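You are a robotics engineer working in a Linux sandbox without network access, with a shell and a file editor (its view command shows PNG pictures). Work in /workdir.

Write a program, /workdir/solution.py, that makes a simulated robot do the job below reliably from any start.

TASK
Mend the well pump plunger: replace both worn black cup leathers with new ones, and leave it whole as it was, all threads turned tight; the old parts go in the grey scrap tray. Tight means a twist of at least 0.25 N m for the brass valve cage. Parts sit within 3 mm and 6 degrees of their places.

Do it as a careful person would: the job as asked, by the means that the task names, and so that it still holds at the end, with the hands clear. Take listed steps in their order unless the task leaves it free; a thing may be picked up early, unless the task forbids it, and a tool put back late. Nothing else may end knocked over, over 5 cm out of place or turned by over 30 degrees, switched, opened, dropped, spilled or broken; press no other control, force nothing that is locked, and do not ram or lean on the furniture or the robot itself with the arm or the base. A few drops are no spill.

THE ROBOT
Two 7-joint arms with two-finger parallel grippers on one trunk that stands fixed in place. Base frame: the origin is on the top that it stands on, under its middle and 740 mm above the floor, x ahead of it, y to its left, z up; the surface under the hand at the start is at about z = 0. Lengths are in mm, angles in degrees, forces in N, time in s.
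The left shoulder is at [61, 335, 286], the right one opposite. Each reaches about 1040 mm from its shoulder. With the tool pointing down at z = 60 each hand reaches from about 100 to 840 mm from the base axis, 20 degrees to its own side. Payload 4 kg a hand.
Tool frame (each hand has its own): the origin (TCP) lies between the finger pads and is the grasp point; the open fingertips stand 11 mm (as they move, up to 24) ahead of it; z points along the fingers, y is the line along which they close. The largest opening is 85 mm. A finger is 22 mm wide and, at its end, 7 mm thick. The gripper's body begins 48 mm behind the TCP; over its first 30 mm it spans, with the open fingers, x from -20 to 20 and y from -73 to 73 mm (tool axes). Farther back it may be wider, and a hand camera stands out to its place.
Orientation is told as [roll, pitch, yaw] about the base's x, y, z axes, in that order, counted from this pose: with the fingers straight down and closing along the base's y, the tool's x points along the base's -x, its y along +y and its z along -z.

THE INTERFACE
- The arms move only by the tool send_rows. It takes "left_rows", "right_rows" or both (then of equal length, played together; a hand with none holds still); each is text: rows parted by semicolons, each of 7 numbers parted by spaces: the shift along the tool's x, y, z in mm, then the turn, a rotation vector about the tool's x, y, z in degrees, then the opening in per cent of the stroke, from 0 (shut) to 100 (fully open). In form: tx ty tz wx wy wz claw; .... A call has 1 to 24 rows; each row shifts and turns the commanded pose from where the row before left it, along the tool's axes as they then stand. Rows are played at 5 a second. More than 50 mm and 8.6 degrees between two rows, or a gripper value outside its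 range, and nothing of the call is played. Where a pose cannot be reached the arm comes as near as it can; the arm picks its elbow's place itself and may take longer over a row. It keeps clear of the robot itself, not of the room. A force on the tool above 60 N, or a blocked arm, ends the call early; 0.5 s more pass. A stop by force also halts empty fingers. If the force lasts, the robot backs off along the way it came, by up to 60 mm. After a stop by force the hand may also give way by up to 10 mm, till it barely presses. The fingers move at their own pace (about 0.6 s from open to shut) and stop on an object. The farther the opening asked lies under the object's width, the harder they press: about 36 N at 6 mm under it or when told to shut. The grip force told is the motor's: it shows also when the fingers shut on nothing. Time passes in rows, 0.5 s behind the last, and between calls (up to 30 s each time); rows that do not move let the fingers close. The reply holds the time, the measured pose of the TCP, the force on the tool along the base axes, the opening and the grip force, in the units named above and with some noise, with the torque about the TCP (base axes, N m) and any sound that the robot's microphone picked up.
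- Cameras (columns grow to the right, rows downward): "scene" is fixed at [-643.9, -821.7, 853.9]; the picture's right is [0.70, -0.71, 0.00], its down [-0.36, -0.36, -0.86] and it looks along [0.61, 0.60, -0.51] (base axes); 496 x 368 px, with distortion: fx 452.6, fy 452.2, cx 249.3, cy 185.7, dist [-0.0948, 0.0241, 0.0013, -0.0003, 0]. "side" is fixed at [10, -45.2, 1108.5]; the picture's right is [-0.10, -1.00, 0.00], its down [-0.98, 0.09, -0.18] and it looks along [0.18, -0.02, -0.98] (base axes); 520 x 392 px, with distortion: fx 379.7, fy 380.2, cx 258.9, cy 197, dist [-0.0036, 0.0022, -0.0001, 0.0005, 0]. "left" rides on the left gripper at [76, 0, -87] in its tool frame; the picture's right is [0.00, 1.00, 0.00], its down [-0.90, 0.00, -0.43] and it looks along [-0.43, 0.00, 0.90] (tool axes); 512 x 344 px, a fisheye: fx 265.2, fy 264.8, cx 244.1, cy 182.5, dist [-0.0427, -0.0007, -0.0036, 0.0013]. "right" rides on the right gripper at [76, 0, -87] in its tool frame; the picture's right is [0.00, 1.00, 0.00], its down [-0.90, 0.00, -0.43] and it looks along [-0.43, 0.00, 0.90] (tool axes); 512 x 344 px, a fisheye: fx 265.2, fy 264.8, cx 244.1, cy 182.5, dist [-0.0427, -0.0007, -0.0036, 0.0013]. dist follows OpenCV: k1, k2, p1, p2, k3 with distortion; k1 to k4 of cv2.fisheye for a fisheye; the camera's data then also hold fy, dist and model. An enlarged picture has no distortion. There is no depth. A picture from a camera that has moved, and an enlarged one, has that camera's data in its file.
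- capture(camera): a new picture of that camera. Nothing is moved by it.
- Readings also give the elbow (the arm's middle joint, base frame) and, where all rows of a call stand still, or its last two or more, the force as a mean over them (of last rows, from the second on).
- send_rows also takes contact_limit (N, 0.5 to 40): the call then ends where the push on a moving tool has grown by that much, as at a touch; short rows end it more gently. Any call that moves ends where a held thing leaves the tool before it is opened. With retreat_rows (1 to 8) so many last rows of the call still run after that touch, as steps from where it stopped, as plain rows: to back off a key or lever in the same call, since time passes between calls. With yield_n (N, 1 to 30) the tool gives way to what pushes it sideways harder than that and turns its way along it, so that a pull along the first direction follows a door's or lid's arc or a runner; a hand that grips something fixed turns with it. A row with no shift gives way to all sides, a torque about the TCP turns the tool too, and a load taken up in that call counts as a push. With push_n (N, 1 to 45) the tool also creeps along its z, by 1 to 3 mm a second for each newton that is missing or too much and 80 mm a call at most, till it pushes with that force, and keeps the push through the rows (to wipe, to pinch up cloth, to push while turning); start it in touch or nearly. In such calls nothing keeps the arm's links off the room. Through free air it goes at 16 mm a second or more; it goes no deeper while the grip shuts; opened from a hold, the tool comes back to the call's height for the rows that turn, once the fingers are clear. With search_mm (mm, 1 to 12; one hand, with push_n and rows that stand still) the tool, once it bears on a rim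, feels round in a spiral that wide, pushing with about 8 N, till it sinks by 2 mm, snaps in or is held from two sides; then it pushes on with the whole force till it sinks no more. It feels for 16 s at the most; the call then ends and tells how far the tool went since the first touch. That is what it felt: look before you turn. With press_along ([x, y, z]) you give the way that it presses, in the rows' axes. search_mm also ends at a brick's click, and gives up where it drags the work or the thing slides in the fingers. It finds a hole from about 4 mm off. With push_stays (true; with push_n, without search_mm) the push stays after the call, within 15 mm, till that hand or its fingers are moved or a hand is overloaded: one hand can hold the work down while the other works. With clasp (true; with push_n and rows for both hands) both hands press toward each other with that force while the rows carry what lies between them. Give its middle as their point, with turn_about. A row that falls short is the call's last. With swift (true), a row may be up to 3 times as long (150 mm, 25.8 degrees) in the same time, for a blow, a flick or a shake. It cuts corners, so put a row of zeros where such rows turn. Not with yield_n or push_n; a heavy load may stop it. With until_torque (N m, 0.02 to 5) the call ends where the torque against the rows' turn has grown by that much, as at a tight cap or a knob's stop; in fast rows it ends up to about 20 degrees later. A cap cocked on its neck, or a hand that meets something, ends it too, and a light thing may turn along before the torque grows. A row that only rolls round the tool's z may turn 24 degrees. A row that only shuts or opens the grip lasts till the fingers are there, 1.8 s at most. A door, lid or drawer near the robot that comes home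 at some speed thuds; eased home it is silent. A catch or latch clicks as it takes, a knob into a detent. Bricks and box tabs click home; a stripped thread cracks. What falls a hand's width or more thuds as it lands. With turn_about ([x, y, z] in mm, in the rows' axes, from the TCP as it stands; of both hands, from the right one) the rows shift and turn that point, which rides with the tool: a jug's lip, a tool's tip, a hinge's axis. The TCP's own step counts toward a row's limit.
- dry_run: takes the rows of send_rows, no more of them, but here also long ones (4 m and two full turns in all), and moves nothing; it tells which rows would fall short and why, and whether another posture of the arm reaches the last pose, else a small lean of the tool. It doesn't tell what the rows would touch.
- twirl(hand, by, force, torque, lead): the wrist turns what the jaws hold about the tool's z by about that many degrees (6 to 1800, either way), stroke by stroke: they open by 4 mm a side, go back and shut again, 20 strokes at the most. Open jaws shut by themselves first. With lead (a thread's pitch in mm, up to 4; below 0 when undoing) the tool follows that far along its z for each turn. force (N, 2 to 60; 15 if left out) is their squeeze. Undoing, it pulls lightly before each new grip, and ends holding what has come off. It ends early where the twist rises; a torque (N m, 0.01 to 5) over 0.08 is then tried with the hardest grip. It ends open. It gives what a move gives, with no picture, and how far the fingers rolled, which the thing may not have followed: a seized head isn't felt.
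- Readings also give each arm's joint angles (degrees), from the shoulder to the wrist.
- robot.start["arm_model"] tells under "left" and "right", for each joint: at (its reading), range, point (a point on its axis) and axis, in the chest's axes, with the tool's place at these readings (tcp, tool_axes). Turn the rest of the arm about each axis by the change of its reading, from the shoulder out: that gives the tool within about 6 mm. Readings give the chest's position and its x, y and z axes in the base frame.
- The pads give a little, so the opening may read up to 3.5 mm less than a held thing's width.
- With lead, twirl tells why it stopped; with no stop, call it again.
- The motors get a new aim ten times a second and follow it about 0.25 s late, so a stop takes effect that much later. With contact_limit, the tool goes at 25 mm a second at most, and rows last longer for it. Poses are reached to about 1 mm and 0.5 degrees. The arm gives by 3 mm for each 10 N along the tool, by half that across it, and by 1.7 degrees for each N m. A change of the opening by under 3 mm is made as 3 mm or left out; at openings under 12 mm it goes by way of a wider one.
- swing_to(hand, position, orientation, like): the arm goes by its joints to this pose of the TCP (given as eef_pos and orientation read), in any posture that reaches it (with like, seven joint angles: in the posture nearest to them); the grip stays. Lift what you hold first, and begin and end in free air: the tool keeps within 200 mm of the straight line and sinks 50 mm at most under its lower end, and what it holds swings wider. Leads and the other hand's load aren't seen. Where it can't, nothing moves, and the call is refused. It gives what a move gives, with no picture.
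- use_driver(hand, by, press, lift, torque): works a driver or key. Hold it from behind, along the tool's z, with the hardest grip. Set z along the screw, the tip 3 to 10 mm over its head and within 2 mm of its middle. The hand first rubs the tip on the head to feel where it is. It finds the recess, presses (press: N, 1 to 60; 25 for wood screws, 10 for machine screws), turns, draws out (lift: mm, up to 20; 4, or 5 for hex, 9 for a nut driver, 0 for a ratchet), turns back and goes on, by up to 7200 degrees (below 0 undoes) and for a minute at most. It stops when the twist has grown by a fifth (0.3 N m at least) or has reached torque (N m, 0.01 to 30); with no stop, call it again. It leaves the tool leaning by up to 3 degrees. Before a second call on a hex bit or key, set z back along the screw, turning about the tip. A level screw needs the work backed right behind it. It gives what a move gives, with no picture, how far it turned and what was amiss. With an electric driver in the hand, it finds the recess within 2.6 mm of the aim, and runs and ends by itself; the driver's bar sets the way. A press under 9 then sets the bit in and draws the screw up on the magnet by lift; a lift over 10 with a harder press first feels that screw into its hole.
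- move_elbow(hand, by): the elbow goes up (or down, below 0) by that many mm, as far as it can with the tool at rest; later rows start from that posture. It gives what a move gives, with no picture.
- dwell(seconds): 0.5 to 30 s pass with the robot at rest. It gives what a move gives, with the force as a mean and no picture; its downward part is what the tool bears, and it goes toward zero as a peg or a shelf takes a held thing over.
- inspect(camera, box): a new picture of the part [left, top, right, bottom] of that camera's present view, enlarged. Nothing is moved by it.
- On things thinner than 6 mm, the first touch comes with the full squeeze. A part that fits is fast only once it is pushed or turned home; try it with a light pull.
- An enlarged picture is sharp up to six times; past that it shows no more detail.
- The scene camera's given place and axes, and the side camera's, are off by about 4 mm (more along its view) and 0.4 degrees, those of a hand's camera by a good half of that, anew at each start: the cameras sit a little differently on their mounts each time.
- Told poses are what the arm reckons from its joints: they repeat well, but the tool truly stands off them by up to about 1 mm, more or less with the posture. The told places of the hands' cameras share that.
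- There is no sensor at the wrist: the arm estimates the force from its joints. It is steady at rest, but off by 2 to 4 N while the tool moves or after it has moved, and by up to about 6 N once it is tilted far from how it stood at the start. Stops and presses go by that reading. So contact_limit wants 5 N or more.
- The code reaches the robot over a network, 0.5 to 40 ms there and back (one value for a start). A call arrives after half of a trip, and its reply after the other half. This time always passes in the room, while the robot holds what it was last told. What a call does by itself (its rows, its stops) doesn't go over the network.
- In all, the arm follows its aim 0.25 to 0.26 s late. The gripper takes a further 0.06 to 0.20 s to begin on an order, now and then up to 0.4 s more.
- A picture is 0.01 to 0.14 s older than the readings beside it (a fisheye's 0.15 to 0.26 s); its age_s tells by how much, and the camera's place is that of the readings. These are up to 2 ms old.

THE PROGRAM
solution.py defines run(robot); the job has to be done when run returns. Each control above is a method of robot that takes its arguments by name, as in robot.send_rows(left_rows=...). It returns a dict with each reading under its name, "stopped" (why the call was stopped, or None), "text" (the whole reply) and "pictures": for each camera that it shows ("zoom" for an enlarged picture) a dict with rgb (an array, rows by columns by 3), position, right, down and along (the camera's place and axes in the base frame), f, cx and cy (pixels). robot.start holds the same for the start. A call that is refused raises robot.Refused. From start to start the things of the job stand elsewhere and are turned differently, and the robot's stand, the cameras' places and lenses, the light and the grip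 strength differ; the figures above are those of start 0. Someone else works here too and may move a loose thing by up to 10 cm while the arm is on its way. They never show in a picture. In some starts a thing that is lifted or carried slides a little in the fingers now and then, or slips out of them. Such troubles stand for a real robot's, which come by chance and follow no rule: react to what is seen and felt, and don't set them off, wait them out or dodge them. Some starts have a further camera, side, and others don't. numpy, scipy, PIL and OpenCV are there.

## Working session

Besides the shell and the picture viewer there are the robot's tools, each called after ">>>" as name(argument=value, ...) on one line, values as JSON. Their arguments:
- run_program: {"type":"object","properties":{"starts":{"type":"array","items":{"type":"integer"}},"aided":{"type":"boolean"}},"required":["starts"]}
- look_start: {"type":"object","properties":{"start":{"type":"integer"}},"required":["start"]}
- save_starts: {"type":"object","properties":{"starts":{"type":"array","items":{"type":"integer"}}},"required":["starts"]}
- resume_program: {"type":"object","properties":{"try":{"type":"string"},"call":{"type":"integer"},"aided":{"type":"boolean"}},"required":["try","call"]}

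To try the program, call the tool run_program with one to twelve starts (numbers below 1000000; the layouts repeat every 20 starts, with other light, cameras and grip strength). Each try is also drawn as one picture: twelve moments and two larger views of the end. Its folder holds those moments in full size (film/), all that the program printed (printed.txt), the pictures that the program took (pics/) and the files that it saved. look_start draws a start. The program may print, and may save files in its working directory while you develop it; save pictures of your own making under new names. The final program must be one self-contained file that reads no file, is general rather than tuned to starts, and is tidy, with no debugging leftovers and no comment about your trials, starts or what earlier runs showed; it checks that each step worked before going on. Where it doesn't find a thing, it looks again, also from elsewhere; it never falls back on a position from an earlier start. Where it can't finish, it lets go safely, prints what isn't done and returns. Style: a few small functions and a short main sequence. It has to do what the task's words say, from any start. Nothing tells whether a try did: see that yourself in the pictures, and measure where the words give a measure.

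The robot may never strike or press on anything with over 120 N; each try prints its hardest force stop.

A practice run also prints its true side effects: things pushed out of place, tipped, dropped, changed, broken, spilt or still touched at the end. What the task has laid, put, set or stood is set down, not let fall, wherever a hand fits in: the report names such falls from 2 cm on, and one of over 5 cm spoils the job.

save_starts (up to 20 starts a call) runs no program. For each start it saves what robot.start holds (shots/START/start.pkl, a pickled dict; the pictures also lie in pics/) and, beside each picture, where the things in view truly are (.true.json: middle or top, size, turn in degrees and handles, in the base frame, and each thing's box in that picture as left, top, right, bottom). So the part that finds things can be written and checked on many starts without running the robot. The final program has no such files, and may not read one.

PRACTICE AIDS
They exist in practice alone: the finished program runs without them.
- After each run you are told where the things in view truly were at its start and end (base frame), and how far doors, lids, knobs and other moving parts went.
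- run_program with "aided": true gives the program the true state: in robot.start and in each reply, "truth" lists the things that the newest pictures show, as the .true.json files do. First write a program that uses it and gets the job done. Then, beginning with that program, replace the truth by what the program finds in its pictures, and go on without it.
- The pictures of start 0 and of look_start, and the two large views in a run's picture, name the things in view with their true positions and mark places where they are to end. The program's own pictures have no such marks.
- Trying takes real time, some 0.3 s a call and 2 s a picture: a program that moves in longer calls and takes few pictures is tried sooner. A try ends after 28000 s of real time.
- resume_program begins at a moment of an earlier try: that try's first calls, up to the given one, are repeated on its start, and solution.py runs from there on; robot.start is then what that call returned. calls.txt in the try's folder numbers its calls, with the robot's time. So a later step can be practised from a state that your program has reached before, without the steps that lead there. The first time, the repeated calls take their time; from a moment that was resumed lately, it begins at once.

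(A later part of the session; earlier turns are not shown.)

```bash
cd /workdir && ls -la . dev runs && cat dev/see.py && cat dev/core1.py
```

```text
.:
total 60
drwxr-xr-x  7 agent agent  4096 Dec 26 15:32 .
drwxr-xr-x 22 root  root   4096 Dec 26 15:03 ..
drwxr-xr-x  2 agent agent  4096 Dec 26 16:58 dev
-rw-r--r--  1 agent agent   180 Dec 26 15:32 last.sh
-rw-r--r--  1 agent agent   525 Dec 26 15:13 mont.py
drwxr-xr-x  2 agent agent  4096 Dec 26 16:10 pics
drwxr-xr-x 14 agent agent  4096 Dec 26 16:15 runs
drwxr-xr-x 22 agent agent  4096 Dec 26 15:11 shots
-rw-r--r--  1 agent agent 16964 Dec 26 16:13 solution.py
drwxr-xr-x  3 agent agent  4096 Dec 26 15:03 start0
-rw-r--r--  1 agent agent   579 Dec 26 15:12 summ.py

dev:
total 108
drwxr-xr-x 2 agent agent 4096 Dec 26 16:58 .
drwxr-xr-x 7 agent agent 4096 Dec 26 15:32 ..
-rw-r--r-- 1 agent agent 9822 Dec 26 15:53 aid1.py
-rw-r--r-- 1 agent agent 8000 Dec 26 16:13 aid1b.py
-rw-r--r-- 1 agent agent  990 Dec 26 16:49 cal.pkl
-rw-r--r-- 1 agent agent 6875 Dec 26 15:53 core1.py
-rw-r--r-- 1 agent agent  806 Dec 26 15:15 e1.py
-rw-r--r-- 1 agent agent 1092 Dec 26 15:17 e2.py
-rw-r--r-- 1 agent agent 1036 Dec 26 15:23 e3.py
-rw-r--r-- 1 agent agent 2678 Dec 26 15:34 e4.py
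-rw-r--r-- 1 agent agent 1681 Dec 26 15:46 e5.py
-rw-r--r-- 1 agent agent 2089 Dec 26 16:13 exp10.py
-rw-r--r-- 1 agent agent 3214 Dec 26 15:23 lib0.py
-rw-r--r-- 1 agent agent 1376 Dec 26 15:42 off.py
-rw-r--r-- 1 agent agent 3407 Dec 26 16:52 see.py
-rw-r--r-- 1 agent agent  529 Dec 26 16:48 t1.py
-rw-r--r-- 1 agent agent  597 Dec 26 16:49 t2.py
-rw-r--r-- 1 agent agent 1130 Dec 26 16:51 t3.py
-rw-r--r-- 1 agent agent 1388 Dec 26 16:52 t4.py
-rw-r--r-- 1 agent agent 1867 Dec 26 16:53 t5.py
-rw-r--r-- 1 agent agent 1042 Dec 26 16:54 t6.py
-rw-r--r-- 1 agent agent 1595 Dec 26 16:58 t7.py
-rw-r--r-- 1 agent agent 2743 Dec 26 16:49 t_off.py

runs:
total 56
drwxr-xr-x 14 agent agent 4096 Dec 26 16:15 .
drwxr-xr-x  7 agent agent 4096 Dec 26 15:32 ..
drwxr-xr-x  4 agent agent 4096 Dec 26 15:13 002_start0
drwxr-xr-x  4 agent agent 4096 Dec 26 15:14 003_start6
drwxr-xr-x  4 agent agent 4096 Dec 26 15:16 004_start0
drwxr-xr-x  4 agent agent 4096 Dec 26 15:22 005_start0
drwxr-xr-x  4 agent agent 4096 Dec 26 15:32 006_start0
drwxr-xr-x  4 agent agent 4096 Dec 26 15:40 007_start0
drwxr-xr-x  4 agent agent 4096 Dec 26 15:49 008_start10
drwxr-xr-x  4 agent agent 4096 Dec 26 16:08 009_start0
drwxr-xr-x  4 agent agent 4096 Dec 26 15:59 009_start16
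drwxr-xr-x  4 agent agent 4096 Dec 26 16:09 009_start7
drwxr-xr-x  4 agent agent 4096 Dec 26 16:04 009_start9
drwxr-xr-x  4 agent agent 4096 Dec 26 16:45 010_start7
import itertools
import numpy as np, cv2
from scipy.spatial.transform import Rotation
UP=np.array([0.,0,1]); DOWN=np.diag([-1.,1,-1]); EYE=np.eye(3)
def turn(axis,deg): return Rotation.from_euler(axis,deg,degrees=True).as_matrix()
def project(pic,P):
    x,y,z=np.moveaxis((np.asarray(P)-pic['position'])@np.array([pic['right'],pic['down'],pic['along']]).T,-1,0)
    if pic.get('model')=='fisheye':
        r=np.hypot(x,y)+1e-9; th=np.arctan2(r,z)
        z=r/(th*np.polyval([*pic['dist'][::-1],1],th**2))
    return pic['cx']+pic['f']*x/z, pic['cy']+pic.get('fy',pic['f'])*y/z
def outline(corners,each=1):
    a=np.array(corners,float); d=np.roll(a,-1,0)-a
    at=(np.arange(each)+.5)/each
    points=(a[:,None]+at[:,None]*d[:,None]).reshape(-1,3)
    return np.stack([points,points+np.repeat(d/np.linalg.norm(d,axis=1)[:,None],each,0)])
def polygon(r,z,sides=40,each=1):
    a=np.arange(sides)*2*np.pi/sides; r=r/np.cos(np.pi/sides)
    return outline(np.c_[r*np.cos(a),r*np.sin(a),np.full(sides,z)],each)
def join(*parts): return np.concatenate(parts,1)
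def sample(image,u,v):
    u,v=np.broadcast_arrays(u,v)
    out=cv2.remap(image,u.reshape(-1,u.shape[-1]).astype('f4'),v.reshape(-1,u.shape[-1]).astype('f4'),cv2.INTER_LINEAR)
    return out.reshape(u.shape+image.shape[2:])
def edge_field(pic,blur):
    smooth=cv2.GaussianBlur(np.sqrt(pic['rgb'].astype('f4')),(0,0),blur)
    gy,gx=np.gradient(smooth,axis=(0,1))
    xx,yy,xy=(gx*gx).sum(2),(gy*gy).sum(2),(gx*gy).sum(2)
    energy=xx+yy
    norm=cv2.GaussianBlur(energy,(0,0),2*blur)+6*np.median(energy)+1e-6
    return np.dstack([yy-xx,-2*xy])/np.sqrt(norm*(energy+norm))[...,None]
def scores(pic,field,shape,places,R):
    out=[]
    for chunk in np.array_split(places,len(places)//3000+1):
        u,v=project(pic,chunk[None,:,None]+(shape@R.T)[:,None])
        way=(u[1]-u[0])+1j*(v[1]-v[0]); way=way*way/(abs(way)**2+1e-12)
        f=sample(field,u[0],v[0])
        out.append((f[...,0]*way.real+f[...,1]*way.imag).mean(1))
    return np.concatenate(out)
def locate(pic,shape,at,spans,step,finest,R=EYE,axes=EYE,pivot=2):
    at=np.array(at,float); spans=np.array(spans,float); size=np.ptp(shape[0],axis=0).max()/2
    while True:
        field=edge_field(pic,max(0.7,0.5*step*pic['f']/np.linalg.norm(at+R@shape[0].mean(0)-pic['position'])))
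        steps=step*np.array([1,1,1,57/size])
        *shifts,angles=[s*np.arange(-(w//s),w//s+1) for w,s in zip(spans,steps)]
        places=at+np.stack(np.meshgrid(*shifts),-1).reshape(-1,3)@axes.T
        turns=[Rotation.from_rotvec(a*axes[:,pivot],degrees=True).as_matrix()@R for a in angles]
        table=np.array([scores(pic,field,shape,places,t) for t in turns])
        i,j=np.unravel_index(table.argmax(),table.shape)
        at,R=places[j],turns[i]
        if step<=finest: return at,R,table.max()
        spans=np.minimum(spans,1.6*steps); step/=2
SHAPES=dict(
 new=join(polygon(25.4,0),polygon(23.85,0),polygon(11.6,-13)),
 old=join(polygon(25.4,0),polygon(23.85,0),polygon(11.6,-13)),
 spacer=join(polygon(20.4,0),polygon(12.7,0),polygon(11.5,-1)),
 cage=join(polygon(13,0,6,8),polygon(5.2,0,24),polygon(20,-40)),
 tray=outline([(-60,-85,0),(60,-85,0),(60,85,0),(-60,85,0)],12),
 plate=outline([(-45,-70,0),(45,-70,0),(45,70,0),(-45,70,0)],12),
 leaflet=outline([(-96,-210,0),(0,-210,265),(0,210,265),(-96,210,0)],16))
TALL=dict(new=17,old=17,spacer=24,cage=58,tray=34,plate=8,leaflet=0)
import numpy as np, cv2, time
from scipy.spatial.transform import Rotation
UP=np.array([0.,0,1])
DOWN=np.diag([-1.,1,-1])
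UPPER,FORE,HAND=420.8,314.3,309.5
CAMERA=np.array([76.,0,-87])
PITCH=1.8
def wrap(a,span=360): return (a+span/2)%span-span/2
def turn(axis,deg): return Rotation.from_euler(axis,deg,degrees=True).as_matrix()
def attitude(yaw,lean=0): return turn('z',yaw)@DOWN@turn('y',lean)
def yaw_of(R): return np.degrees(np.arctan2(-R[0,1],R[1,1]))
def tip(w): return np.interp(w,[0,26,40,48,60,72,85],[24.3,23.7,22.5,21.3,19,15.7,11])
def project(pic,P):
    d=np.asarray(P,float)-pic['position']
    x,y,z=d@pic['right'],d@pic['down'],d@pic['along']
    if pic.get('model')=='fisheye':
        r=np.hypot(x,y)+1e-9; th=np.arctan2(r,z)
        z=r/(th*np.polyval([*pic['dist'][::-1],1],th**2))
    return np.stack([pic['cx']+pic['f']*x/z,pic['cy']+pic.get('fy',pic['f'])*y/z],-1)
class Hand:
    def __init__(s,robot,name):
        s.robot,s.name=robot,name
        s.side=1 if name=='left' else -1
        s.shoulder=np.array([60.,330*s.side,286])
        s.lens=dict(robot.start['pictures'][name]) if name in robot.start['pictures'] else dict(robot.capture(camera=name)['pictures'][name])
        s.read(robot.start,'init')
        s.aim,s.axes=s.p,s.R
        s.claw=min(85,s.opening)
    def read(s,r,tag=''):
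        s.reply=r; g=lambda k:r[s.name+'_'+k]
        s.p=np.array(g('eef_pos'),float); s.R=turn('xyz',g('orientation'))@DOWN
        s.opening=g('opening'); s.force=np.array(g('wrist_force')); s.twist=g('moment')[2]
        extra=[l[:150] for l in r['text'].split('\n') if not l.startswith(('left_','right_','t:','chest','left joints','right joints'))]
        print(f"{s.name[0]} {tag:8s} t={r['t']} p={g('eef_pos')} o={g('orientation')} F={g('wrist_force')} M={g('moment')} w={g('opening')} g={g('grasp_force')} q={[round(v) for v in g('joint angles')]} {extra or ''}")
    def azimuth(s,p): return np.degrees(np.arctan2(p[1]-s.shoulder[1],p[0]-s.shoulder[0]))
    def yaw_for(s,p,wrist=40): return s.azimuth(p)+s.side*(180-wrist)
    def wrist_for(s,p,R): return wrap(180+s.side*(s.azimuth(p-HAND*R[:,2])-yaw_of(R)))
    def span(s,p,R): return np.linalg.norm(p-HAND*R[:,2]-s.shoulder)
    def posture(s,p,R):
        d=p-HAND*R[:,2]-s.shoulder; L=np.clip(np.linalg.norm(d),250,730)
        elbow=np.degrees(np.arccos((L*L-UPPER**2-FORE**2)/(2*UPPER*FORE)))
        lift=np.degrees(np.arctan2(np.hypot(*d[:2]),d[2])-np.arccos((UPPER**2+L*L-FORE**2)/(2*UPPER*L)))
        return [float(v) for v in (-s.side*s.azimuth(d+s.shoulder),lift,0,elbow,0,min(115,180-lift-elbow),s.wrist_for(p,R))]
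    def send(s,rows,tag='',**kw):
        r=s.robot.send_rows(**{s.name+'_rows':'; '.join(' '.join(f'{v:.3f}' for v in row) for row in rows)},**kw)
        s.read(r,tag); return not r['stopped'] and 'out of reach' not in r['text']
    def rows_to(s,p,R,step):
        lean=Rotation.from_matrix(turn('z',-yaw_of(R))@R@(turn('z',-yaw_of(s.axes))@s.axes).T).as_rotvec()
        spin=wrap(yaw_of(R)-yaw_of(s.axes))
        free=wrap(s.azimuth(p-HAND*R[:,2])-s.azimuth(s.aim-HAND*s.axes[:,2]))-s.side*(s.wrist_for(p,R)-s.wrist_for(s.aim,s.axes))
        spin+=360*round((free-spin)/360)
        n=int(max(1,np.ceil(np.linalg.norm(p-s.aim)/step),np.ceil(np.hypot(spin,np.degrees(np.linalg.norm(lean)))/8.2)))
        rows,last=[],s.axes
        for k in np.arange(1,n+1)/n:
            now=turn('z',yaw_of(s.axes)+k*spin)@Rotation.from_rotvec(k*lean).as_matrix()@turn('z',-yaw_of(s.axes))@s.axes
            rows.append([*(last.T@(p-s.aim)/n),*Rotation.from_matrix(last.T@now).as_rotvec(degrees=True),s.claw/0.85]); last=now
        return rows
    def go(s,p,R=None,step=35,tag='go',**kw):
        p=np.array(p,float); R=s.axes if R is None else R
        rows=s.rows_to(p,R,step)
        done=all(s.send(rows[i:i+24],tag,**kw) for i in range(0,len(rows),24))
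        s.aim,s.axes=(p,R) if done else (s.p,R if np.allclose(R,s.axes) else s.R)
        return done
    def settle(s):
        for _ in range(2):
            p,R=s.aim,s.axes
            if np.linalg.norm(p-s.p)<0.35 and Rotation.from_matrix(R.T@s.R).magnitude()<0.005: break
            s.go(2*p-s.p,R@s.R.T@R,tag='settle'); s.aim,s.axes=p,R
    def swing(s,p,R):
        p=np.array(p,float)
        s.read(s.robot.swing_to(hand=s.name,position=p.tolist(),orientation=Rotation.from_matrix(R@DOWN).as_euler('xyz',degrees=True).tolist(),like=s.posture(p,R)),'swing')
        s.aim,s.axes=p,R
    def grip(s,mm):
        s.claw=mm; s.send([[0]*6+[mm/0.85]],'grip')
    def roll(s,deg,lead=0,step=24,tag='roll',**kw):
        n=int(np.ceil(abs(deg)/step))
        done=s.send([[0,0,lead*deg/360/n,0,0,deg/n,s.claw/0.85]]*n,tag,**kw)
        s.aim=s.aim+s.axes[:,2]*lead*deg/360; s.axes=s.axes@turn('z',deg)
        if not done: s.aim[2]=s.p[2]; s.axes=attitude(yaw_of(s.R))
        return done
    def reaches(s,p):
        row=[*(s.axes.T@(p-s.aim)),0,0,0,s.claw/0.85]
        t=s.robot.dry_run(**{s.name+'_rows':' '.join(f'{v:.2f}' for v in row)})['text']
        print('   dry',t[:200]); return 'fall short' not in t
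    def view(s):
        s.read(s.robot.dwell(seconds=0.5),'view')
        return s.robot.capture(camera=s.name)['pictures'][s.name]
    def zoom(s,P,radius):
        s.read(s.robot.dwell(seconds=0.5),'zoom')
        local=s.R.T@(np.asarray(P,float)-s.p)
        lens=dict(s.lens,position=CAMERA,right=np.array([0,1.,0]),down=np.array([-.902,0,-.4315]),along=np.array([-.4315,0,.902]))
        (u,v),h=project(lens,local),lens['f']*radius/np.linalg.norm(local-CAMERA)
        H,W=lens['rgb'].shape[:2]
        return s.robot.inspect(camera=s.name,box=[int(max(0,u-h)),int(max(0,v-h)),int(min(W,u+h)),int(min(H,v+h))])['pictures']['zoom']
    def park(s):
        if s.aim[2]<330: s.go([*s.aim[:2],330],step=48)
        p=np.array([300.,400*s.side,500])
        s.swing(p,attitude(s.yaw_for(p,60)))
def disc(xy,r,h):
    a=np.linspace(0,2*np.pi,int(r*0.8)+4,endpoint=False)
    return np.vstack([np.c_[xy[0]+k*r*np.cos(a),xy[1]+k*r*np.sin(a),np.full(len(a),h)] for k in (1,.5)])
def slab(xy,size,h,yaw=0):
    g=np.stack(np.meshgrid(*[np.linspace(-v/2,v/2,int(v/8)+2) for v in size]),-1).reshape(-1,2)@turn('z',yaw)[:2,:2].T+xy
    return np.c_[g,np.full(len(g),h)]
ROBOT=np.vstack([disc((0,0),50,60),slab((0,0),(170,60),115),disc((0,0),30,600),disc((60,330),55,200),disc((60,-330),55,200),disc((60,330),65,400),disc((60,-330),65,400)])
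def clearance(p,R,w,cols):
    balls=[(0,0,-75,36),(0,0,-120,46),(0,0,-180,48),(0,0,-240,50),(0,0,-310,62),(78,0,-92,26),(55,25,-175,32),(55,-25,-175,32)]
    for s in (1,-1): balls+=[(6,s*(w/2+3),tip(w)-5,6),(-6,s*(w/2+3),tip(w)-5,6),(0,s*(w/2+5),0,11),(0,s*(w/2+14),-25,17),(0,s*(w/2+10),-55,22)]
    b=np.array(balls); c=p+b[:,:3]@R.T
    d=c[:,None]-cols[None]; d[...,2]=np.maximum(d[...,2],0)
    return (np.linalg.norm(d,axis=2)-b[:,3:]).min()
```

```bash
cd /workdir && cat dev/aid1.py && cat dev/aid1b.py && cat dev/t_off.py
```

```text
WIDTH={'new':50.8,'old':50.8,'spacer':40.7,'cage':26.0}
GRIP={'new':23,'old':23,'spacer':37,'cage':64}
TALL={'new':17,'old':17,'spacer':24,'cage':58}
NAMES={'new':'new tan','old':'worn black','spacer':'bronze','cage':'brass'}
class Job:
    def __init__(s,robot):
        s.robot=robot; s.hands=[Hand(robot,'left'),Hand(robot,'right')]; s.active=None; s.known={}
        s.see(robot.start)
    def see(s,r):
        by={}
        for t in r['truth']: by.setdefault(t['name'],[]).append(t)
        for k,v in by.items():
            old=s.known.get(k,[])
            if len(v)<len(old): v=v+[max(old,key=lambda o:np.linalg.norm(np.subtract(o['centre'],v[0]['centre'])))]
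            if 'centre' in v[0] and sorted(map(str,[t['centre'] for t in v]))!=sorted(map(str,[t['centre'] for t in old])): print('      TRUTH',k,[(t['centre'],t['yaw'],t['tilt']) for t in v])
            s.known[k]=v
    def things(s,key): return [t for k,v in s.known.items() if key in k for t in v]
    def cols(s,skip=None):
        out=[ROBOT,slab(s.c,(90,140),12),slab(s.c,(50,100),34),disc(s.c,26,140)]
        for t in s.things('scrap tray'): out.append(slab(t['centre'][:2],(120,170),36,t['yaw']+90))
        for t in s.things('leaflet'):
            n=turn('z',t['yaw']+90)[:2,0]
            for d in (0,20,40,60,80,100,120): out.append(slab(np.array(t['centre'][:2])+n*(d-96),(1,420),20+2.1*d,t['yaw']+90))
        for k in NAMES:
            for t in s.things(NAMES[k]):
                if skip is None or np.linalg.norm(np.array(t['centre'][:2])-skip[:2])>20: out.append(disc(t['centre'][:2],25,t['foot_top_z'][1]))
        return np.vstack(out)
    def use(s,h):
        if s.active not in (None,h): s.active.park()
        s.active=h
    def over(s,h,p,R,z=200):
        if s.active is not h or h.aim[2]>400:
            s.use(h); h.swing([*p[:2],330],R)
        else:
            if h.aim[2]<z-1: h.go([*h.aim[:2],z])
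        return h.go([*p[:2],z],R)
    def plans(s,base,kind,hands,leans=(0,15,-15,30,-30),yaws=None,w=None):
        cols=s.cols(base); cols=cols[np.hypot(*(cols[:,:2]-base[:2]).T)<300]; out=[]
        for h in hands:
            for lean in leans:
                for yaw in (np.arange(0,360,15) if yaws is None else yaws):
                    R=attitude(yaw,lean)
                    a=np.radians(lean)
                    p=base+UP*(GRIP[kind]-21+11*abs(np.sin(a))*.8)-21*R[:,2]
                    wr=h.wrist_for(p,R)
                    if not 255<h.span(p,R)<715 or not -110<wr<135: continue
                    cl=clearance(p,R,w or WIDTH[kind]+14,cols)
                    out.append((min(cl,25)-0.04*abs(wr-40)-0.4*abs(lean)-3*(h.name=='right'),cl,h,p,R,yaw,lean))
        return sorted(out,key=lambda o:-o[0])
    def spot(s,h):
        cols=s.cols(); best=[]
        for x in np.arange(-200,201,15):
            for y in np.arange(-250,251,15):
                p=np.array([s.c[0]+x,s.c[1]+y,40.])
                if not 290<h.span(p,DOWN)<660: continue
                d=(np.hypot(*(cols[:,:2]-p[:2]).T)-np.minimum(cols[:,2],140)*.35).min()
                best.append((min(d,60)-0.05*np.hypot(x,y),d,p[0],p[1]))
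        print('spot',max(best)); return np.array([*max(best)[2:],0.])
    def lower(s,h,z,tag):
        if h.aim[2]>z+14: h.go([*h.aim[:2],z+8])
        h.go([*h.aim[:2],z-6],step=2,tag=tag,contact_limit=6)
    def put(s,h,base,kind,w):
        off=h.R.T@(s.base-s.gp)
        _,cl,_,p,R,yaw,lean=s.plans(base,kind,[h],leans=(0,),w=w)[0]
        if not s.over(h,p,R,h.aim[2]) or not s.held(h,kind): return False
        if not h.go([*p[:2],p[2]+45]) or not s.held(h,kind): return False
        h.zoom(h.p-20*UP,45)
        s.lower(h,p[2],'setdown'); h.grip(w); s.see(h.reply); h.go([*p[:2],p[2]+65]); h.zoom(base+10*UP,50); s.see(h.reply)
        return True
    def held(s,h,kind):
        s.see(h.reply)
        ok=abs(h.opening-WIDTH[kind])<2.5
        if not ok:
            print('LOST',kind); h.grip(85); h.go([*h.aim[:2],250]); h.view(); s.robot.capture(camera='side'); s.see(s.robot.dwell(seconds=2))
        return ok
    def off_stem(s,h,kind,z):
        R=attitude(h.yaw_for(s.c)); p=np.array([*s.c,z+GRIP[kind]])
        h.claw=WIDTH[kind]+14
        s.over(h,p,R,170); h.zoom([*s.c,z+15],45)
        h.go([*s.c,p[2]+15]); h.settle(); h.go(p,step=5,contact_limit=10); h.grip(WIDTH[kind]-9)
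        s.base,s.gp=np.array([*s.c,z]),h.p
        h.go([*s.c,116+GRIP[kind]],step=10,tag='lift')
        return s.held(h,kind)
    def pick(s,kind,hands,which):
        for attempt in range(4):
            s.see(s.robot.dwell(seconds=0.5))
            t=which(s.things(NAMES[kind])); base=np.array([*t['centre'][:2],0.])
            if t['tilt']>20: print('TIPPED',t); return None
            yaws=t['yaw']+90+np.arange(0,360,60) if kind=='cage' else None
            for sc,cl,h,p,R,yaw,lean in s.plans(base,kind,hands,yaws=yaws,leans=(0,) if kind!='new' else (0,15,-15,30,-30))[:6]:
                print('plan',h.name,yaw,lean,round(cl,1),round(h.wrist_for(p,R)))
                h.claw=WIDTH[kind]+14
                if s.over(h,p,R,200) and h.reaches(p): break
            else: return None
            h.view(); s.see(h.reply)
            h.go(p+65*UP); h.zoom(base+10*UP,50); s.see(h.reply)
            t2=which(s.things(NAMES[kind]))
            if np.linalg.norm(np.subtract(t2['centre'],t['centre']))>2: print('MOVED'); continue
            h.go(p+25*UP); h.settle(); ok=h.go(p,step=5,contact_limit=8); s.see(h.reply)
            if ok: h.grip(WIDTH[kind]-9)
            if not ok or abs(h.opening-WIDTH[kind])>2.5: print('MISSED'); h.grip(WIDTH[kind]+14); h.go(p+100*UP); continue
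            s.base,s.gp,s.lean=base,h.p,lean
            h.go(p+116*UP,step=20,tag='lift')
            if s.held(h,kind): return h
    def on_stem(s,h,kind,z,err=(0,0)):
        off=h.axes.T@(s.base-s.gp)
        R=attitude(h.yaw_for(s.c),s.lean)
        if s.lean: R=max((attitude(y,s.lean) for y in range(0,360,15)),key=lambda R:-abs(h.wrist_for(np.array([*s.c,100]),R)-40)-1000*(not 265<h.span(np.array([*s.c,70]),R)<700))
        p=np.array([*(s.c+err),114])-R@off
        if not h.go(p,R,step=25) or not s.held(h,kind): return False
        h.settle(); h.zoom(h.p+R@off+15*UP,50)
        if not s.held(h,kind): return False
        h.go(p-(114-z+3)*UP,step=4,tag='insert',contact_limit=8); s.see(h.reply)
        print('   seat error',round((h.p+R@off)[2]-z,1))
        return True
    def release(s,h,kind,z):
        h.grip(WIDTH[kind]+14); h.go([*h.aim[:2],170]); h.zoom([*s.c,z+15],45); s.see(h.reply)
    def unscrew(s,h):
        yaw=60*round(h.yaw_for(s.c,-55)/60) if h.side<0 else 60*round(h.yaw_for(s.c,115)/60)
        yaw=60*round((h.yaw_for(s.c,30)-90)/60)
        h.claw=44; s.over(h,np.array([*s.c,144]),attitude(yaw),175); h.settle(); h.go([*s.c,144],step=5,contact_limit=10)
        for i in range(16):
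            h.grip(17); h.roll(-180,PITCH,tag='undo'); s.see(h.reply)
            z=h.p[2]
            if i>6:
                h.go(h.aim+4*UP,tag='pull')
                if h.p[2]-z>2: break
            h.claw=44; h.go([*s.c,z]); h.roll(180,tag='back')
        s.base,s.gp=np.array([*s.c,h.p[2]-64]),h.p
        h.go([*s.c,116+64],step=10,tag='lift')
        return s.held(h,'cage')
    def screw(s,h):
        top=h.p[2]
        for i in range(16):
            z=h.p[2]; h.claw=44; h.go([*s.c,z])
            back=wrap(h.yaw_for(s.c,30)+90-yaw_of(h.axes)) if i==0 else 180
            if i==0: h.go([*s.c,z],attitude(yaw_of(h.axes)+60*round(back/60)))
            else: h.roll(-180,tag='back')
            h.grip(17); h.go([*s.c,z-1.2],tag='press')
            slow=z<top-6.8
            if not slow: ok=h.roll(180,PITCH,tag='screw',until_torque=0.3)
            else: ok=h.roll(180,PITCH,step=7.5,tag='screw',until_torque=0.3)
            s.see(h.reply)
            if not ok: break
        for i in range(6):
            h.roll(2,tag='tight')
            if abs(h.twist)>0.6: break
        h.grip(44); h.go([*s.c,200]); h.zoom([*s.c,110],45); s.see(h.reply)
def run(robot):
    j=Job(robot); L,R=j.hands
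    j.c=np.array(j.things('brass')[0]['centre'][:2])
    for h in j.hands:
        h.go([*h.aim[:2],max(h.aim[2],380)]); h.park()
    for h in (R,L):
        j.use(h)
        p=np.array([270,90*h.side,400.]); h.swing(p,attitude(90*h.side,10)); h.view(); j.see(h.reply)
        for wr in (-50,130,40):
            h.go([*j.c,200],attitude(h.yaw_for(j.c,wr))); h.zoom([*j.c,130],30)
    if not j.unscrew(L): return
    if not j.put(L,j.spot(L),'cage',44): return
    tray=lambda k:np.array([*j.things('scrap tray')[0]['centre'][:2],4.])+turn('z',j.things('scrap tray')[0]['yaw']+90)@[0,k,0]
    def scrap(z,k):
        if not j.off_stem(L,'old',z): return False
        keep=j.known.pop('grey scrap tray'); j.known['grey scrap tray']=keep
        base=tray(k); print('tray',base,L.span(base+23*UP,DOWN))
        yaw=min((0,180),key=lambda y:abs(L.wrist_for(base,attitude(y))-20))
        if not L.go([*base[:2],L.aim[2]],attitude(yaw),step=25) or not j.held(L,'old'): return False
        L.view(); j.see(L.reply)
        if np.linalg.norm(tray(k)-base)>2: print('TRAY MOVED'); base=tray(k); L.go([*base[:2],L.aim[2]])
        L.go([*base[:2],70]); j.lower(L,27,'setdown'); L.grip(60); L.go([*base[:2],170]); L.view(); j.see(L.reply)
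        return True
    if not scrap(76,-12): return
    if not j.off_stem(L,'spacer',52) or not j.put(L,j.spot(L),'spacer',54): return
    if not scrap(48,48): return
    loose=lambda ts:min([t for t in ts if t['centre'][2]<40],key=lambda t:np.linalg.norm(np.array(t['centre'][:2])-j.c))
    for kind,z in (('new',48),('spacer',52),('new',76),('cage',88)):
        h=j.pick(kind,j.hands if kind=='new' else [L],loose)
        if h is None or not j.on_stem(h,kind,z): return
        if kind!='cage': j.release(h,kind,z)
    j.screw(h)
WIDTH={'new':50.8,'old':50.8,'spacer':40.7,'cage':26.0}
GRIP={'new':23,'old':23,'spacer':37,'cage':64}
TALL={'new':17,'old':17,'spacer':24,'cage':58}
NAMES={'new':'new tan','old':'worn black','spacer':'bronze','cage':'brass'}
class Job:
    def __init__(s,robot):
        s.robot=robot; s.hands=[Hand(robot,'left'),Hand(robot,'right')]; s.active=None; s.known={}
        s.see(robot.start)
    def see(s,r):
        by={}
        for t in r['truth']: by.setdefault(t['name'],[]).append(t)
        for k,v in by.items():
            old=s.known.get(k,[])
            if len(v)<len(old): v=v+[max(old,key=lambda o:np.linalg.norm(np.subtract(o['centre'],v[0]['centre'])))]
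            if 'centre' in v[0] and sorted(map(str,[t['centre'] for t in v]))!=sorted(map(str,[t['centre'] for t in old])): print('      TRUTH',k,[(t['centre'],t['yaw'],t['tilt']) for t in v])
            s.known[k]=v
    def things(s,key): return [t for k,v in s.known.items() if key in k for t in v]
    def cols(s,skip=None):
        out=[ROBOT,slab(s.c,(90,140),12),slab(s.c,(50,100),34),disc(s.c,26,140)]
        for t in s.things('scrap tray'): out.append(slab(t['centre'][:2],(120,170),36,t['yaw']+90))
        for t in s.things('leaflet'):
            n=turn('z',t['yaw']+90)[:2,0]
            for d in (0,20,40,60,80,100,120): out.append(slab(np.array(t['centre'][:2])+n*(d-96),(1,420),20+2.1*d,t['yaw']+90))
        for k in NAMES:
            for t in s.things(NAMES[k]):
                if skip is None or np.linalg.norm(np.array(t['centre'][:2])-skip[:2])>20: out.append(disc(t['centre'][:2],25,t['foot_top_z'][1]))
        return np.vstack(out)
    def use(s,h):
        if s.active not in (None,h): s.active.park()
        s.active=h
    def over(s,h,p,R,z=200):
        if s.active is not h or h.aim[2]>400:
            s.use(h); h.swing([*p[:2],330],R)
        else:
            if h.aim[2]<z-1: h.go([*h.aim[:2],z])
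        return h.go([*p[:2],z],R)
    def plans(s,base,kind,hands,leans=(0,15,-15,30,-30),yaws=None,w=None):
        cols=s.cols(base); cols=cols[np.hypot(*(cols[:,:2]-base[:2]).T)<300]; out=[]
        for h in hands:
            for lean in leans:
                for yaw in (np.arange(0,360,15) if yaws is None else yaws):
                    R=attitude(yaw,lean)
                    a=np.radians(lean)
                    p=base+UP*(GRIP[kind]-21+11*abs(np.sin(a))*.8)-21*R[:,2]
                    wr=h.wrist_for(p,R)
                    if not 255<h.span(p,R)<715 or not -110<wr<135: continue
                    cl=clearance(p,R,w or WIDTH[kind]+14,cols)
                    out.append((min(cl,25)-0.04*abs(wr-40)-0.4*abs(lean)-3*(h.name=='right'),cl,h,p,R,yaw,lean))
        return sorted(out,key=lambda o:-o[0])
    def spot(s,h):
        cols=s.cols(); best=[]
        for x in np.arange(-200,201,15):
            for y in np.arange(-250,251,15):
                p=np.array([s.c[0]+x,s.c[1]+y,40.])
                if not 290<h.span(p,DOWN)<660: continue
                d=(np.hypot(*(cols[:,:2]-p[:2]).T)-np.minimum(cols[:,2],140)*.35).min()
                best.append((min(d,60)-0.05*np.hypot(x,y),d,p[0],p[1]))
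        print('spot',max(best)); return np.array([*max(best)[2:],0.])
    def lower(s,h,z,tag):
        if h.aim[2]>z+14: h.go([*h.aim[:2],z+8])
        h.go([*h.aim[:2],z-6],step=2,tag=tag,contact_limit=6)
    def put(s,h,base,kind,w):
        off=h.R.T@(s.base-s.gp)
        _,cl,_,p,R,yaw,lean=s.plans(base,kind,[h],leans=(0,),w=w)[0]
        if not s.over(h,p,R,h.aim[2]) or not s.held(h,kind): return False
        if not h.go([*p[:2],p[2]+45]) or not s.held(h,kind): return False
        h.zoom(h.p-20*UP,45)
        s.lower(h,p[2],'setdown'); h.grip(w); s.see(h.reply); h.go([*p[:2],p[2]+65]); h.zoom(base+10*UP,50); s.see(h.reply)
        return True
    def held(s,h,kind):
        s.see(h.reply)
        ok=h.opening>WIDTH[kind]-6
        if not ok:
            print('LOST',kind); h.grip(85); h.go([*h.aim[:2],250]); h.view(); s.robot.capture(camera='side'); s.see(s.robot.dwell(seconds=2))
        return ok
    def off_stem(s,h,kind,z):
        R=attitude(h.yaw_for(s.c)); p=np.array([*s.c,z+GRIP[kind]])
        h.claw=WIDTH[kind]+14
        s.over(h,p,R,170); h.zoom([*s.c,z+15],45)
        h.go([*s.c,p[2]+15]); h.settle(); h.go(p,step=5,contact_limit=10); h.grip(WIDTH[kind]-9)
        s.base,s.gp=np.array([*s.c,z]),h.p
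        h.go([*s.c,116+GRIP[kind]],step=10,tag='lift')
        return s.held(h,kind)
    def pick(s,kind,hands,which):
        for attempt in range(4):
            s.see(s.robot.dwell(seconds=0.5))
            t=which(s.things(NAMES[kind])); base=np.array([*t['centre'][:2],0.])
            if t['tilt']>20: print('TIPPED',t); return None
            yaws=t['yaw']+90+np.arange(0,360,60) if kind=='cage' else None
            for sc,cl,h,p,R,yaw,lean in s.plans(base,kind,hands,yaws=yaws,leans=(0,) if kind!='new' else (0,15,-15,30,-30))[:6]:
                print('plan',h.name,yaw,lean,round(cl,1),round(h.wrist_for(p,R)))
                h.claw=WIDTH[kind]+14
                if s.over(h,p,R,200) and h.reaches(p): break
            else: return None
            h.view(); s.see(h.reply)
            h.go(p+65*UP); h.zoom(base+10*UP,50); s.see(h.reply)
            t2=which(s.things(NAMES[kind]))
            if np.linalg.norm(np.subtract(t2['centre'],t['centre']))>2: print('MOVED'); continue
            h.go(p+25*UP); h.settle(); ok=h.go(p,step=5,contact_limit=8); s.see(h.reply)
            if ok: h.grip(WIDTH[kind]-9)
            if not ok or abs(h.opening-WIDTH[kind])>4: print('MISSED'); h.grip(WIDTH[kind]+14); h.go(p+100*UP); continue
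            s.base,s.gp,s.lean=base,h.p,lean
            h.go(p+116*UP,step=20,tag='lift')
            if s.held(h,kind): return h
    def on_stem(s,h,kind,z,err=(0,0)):
        off=h.axes.T@(s.base-s.gp)
        R=attitude(h.yaw_for(s.c),s.lean)
        if s.lean: R=max((attitude(y,s.lean) for y in range(0,360,15)),key=lambda R:-abs(h.wrist_for(np.array([*s.c,100]),R)-40)-1000*(not 265<h.span(np.array([*s.c,70]),R)<700))
        p=np.array([*(s.c+err),114])-R@off
        if not h.go(p,R,step=25) or not s.held(h,kind): return False
        h.settle(); h.zoom(h.p+R@off+15*UP,50)
        if not s.held(h,kind): return False
        h.go(p-(114-z+3)*UP,step=4,tag='insert',contact_limit=8); s.see(h.reply)
        print('   seat error',round((h.p+R@off)[2]-z,1))
        return True
    def release(s,h,kind,z):
        h.grip(WIDTH[kind]+14); h.go([*h.aim[:2],170]); h.zoom([*s.c,z+15],45); s.see(h.reply)
    def unscrew(s,h):
        yaw=60*round(h.yaw_for(s.c,-55)/60) if h.side<0 else 60*round(h.yaw_for(s.c,115)/60)
        yaw=60*round((h.yaw_for(s.c,30)-90)/60)
        h.claw=44; s.over(h,np.array([*s.c,144]),attitude(yaw),175); h.settle(); h.go([*s.c,144],step=5,contact_limit=10)
        for i in range(16):
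            h.grip(17); h.roll(-180,PITCH,tag='undo'); s.see(h.reply)
            z=h.p[2]
            if i>6:
                h.go(h.aim+4*UP,tag='pull')
                if h.p[2]-z>2: break
            h.claw=44; h.go([*s.c,z]); h.roll(180,tag='back')
        s.base,s.gp=np.array([*s.c,h.p[2]-64]),h.p
        h.go([*s.c,116+64],step=10,tag='lift')
        return s.held(h,'cage')
    def screw(s,h):
        top=h.p[2]
        for i in range(16):
            z=h.p[2]; h.claw=44; h.go([*s.c,z])
            back=wrap(h.yaw_for(s.c,30)+90-yaw_of(h.axes)) if i==0 else 180
            if i==0: h.go([*s.c,z],attitude(yaw_of(h.axes)+60*round(back/60)))
            else: h.roll(-180,tag='back')
            h.grip(17); h.go([*s.c,z-1.2],tag='press')
            slow=z<top-6.8
            if not slow: ok=h.roll(180,PITCH,tag='screw',until_torque=0.3)
            else: ok=h.roll(180,PITCH,step=7.5,tag='screw',until_torque=0.3)
            s.see(h.reply)
            if not ok: break
        for i in range(6):
            h.roll(2,tag='tight')
            if abs(h.twist)>0.6: break
        h.grip(44); h.go([*s.c,200]); h.zoom([*s.c,110],45); s.see(h.reply)
import sys,json,glob,time,re
sys.path.insert(0,'/workdir/dev')
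from see import *
from PIL import Image
def load(f):
    f=f.replace('.png','').replace('.json','')
    d=json.load(open(f+'.json'))
    d={k:(np.array(v) if isinstance(v,list) else v) for k,v in d.items()}
    d['rgb']=np.array(Image.open(f+'.png').convert('RGB')); return d
def show(pic,items,scale=1.0,gamma=0.7):
    im=cv2.resize((255*(pic['rgb']/255.)**gamma).astype(np.uint8),None,fx=scale,fy=scale,interpolation=cv2.INTER_CUBIC)
    for shape,at,R in items:
        u,v=project(pic,at+shape[0]@R.T)
        for p in zip((u+.5)*scale-.5,(v+.5)*scale-.5):
            if np.isfinite(p).all() and max(map(abs,p))<1e4: cv2.circle(im,(int(round(p[0]*16)),int(round(p[1]*16))),20,(0,255,0),-1,cv2.LINE_AA,4)
    return im
def sheet(ims,out,cols):
    h=max(i.shape[0] for i in ims); w=max(i.shape[1] for i in ims)
    m=np.zeros((-(-len(ims)//cols)*h,cols*w,3),np.uint8)
    for k,i in enumerate(ims): m[k//cols*h:k//cols*h+i.shape[0],k%cols*w:k%cols*w+i.shape[1]]=i
    Image.fromarray(m).save(out)
def truth(s):
    things={}
    for f in glob.glob(f'/workdir/shots/{s%20}/pics/*.true.json'):
        for t in json.load(open(f))['things']: things[(t['name'],tuple(t.get('centre',t.get('top'))))]=t
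    by={}
    for (n,c),t in things.items(): by.setdefault(n,[]).append(t)
    return by
def tool(pic):
    A=np.array([pic['right'],pic['down'],pic['along']])
    return A
def run_pics(d):
    """pictures of a run with hand name and pose, from the log"""
    lines=[l for l in open(d+'/printed.txt') if re.match(r'[lr] (zoom|view) ',l)]
    files=[f for f in sorted(glob.glob(d+'/pics/*.png')) if not f.split('/')[-1].startswith('000') and re.search('(zoom|left|right).png',f)]
    out=[]
    files=files[len(files)-len(lines):]
    for l,f in zip(lines,files):
        pic=load(f); pic['file']=f; pic['hand']=l[0]
        pic['p']=np.array(eval(re.search(r'p=(\[.*?\])',l)[1])); pic['R']=turn('xyz',eval(re.search(r' o=(\[.*?\])',l)[1]))@DOWN
        pic['w']=float(re.search(r' w=([\d.]+)',l)[1]); pic['g']=float(re.search(r' g=([\d.]+)',l)[1])
        out.append(pic)
    return out
def sight(pic,at):
    z=np.asarray(at,float)-pic['position']; z/=np.linalg.norm(z)
    x=np.cross(pic['down'],z); x/=np.linalg.norm(x)
    return np.c_[x,np.cross(z,x),z]
def calib(pics,c):
    A=[];b=[]
    ms=[locate(p,SHAPES['cage'],[*c,80],(8,8,6,30),1.5,0.05)[0]+58*UP for p in pics]
    z=np.mean([m[2] for m in ms])
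    for p,m in zip(pics,ms):
        d=m-p['position']; m=m+d*(z-m[2])/d[2]
        A.append(np.c_[EYE[:,:2],-p['R']]); b.append(m-138*UP)
    x,res,*_=np.linalg.lstsq(np.vstack(A),np.concatenate(b),rcond=None)
    return x[:2],x[2:],np.vstack(A)@x-np.concatenate(b)
```

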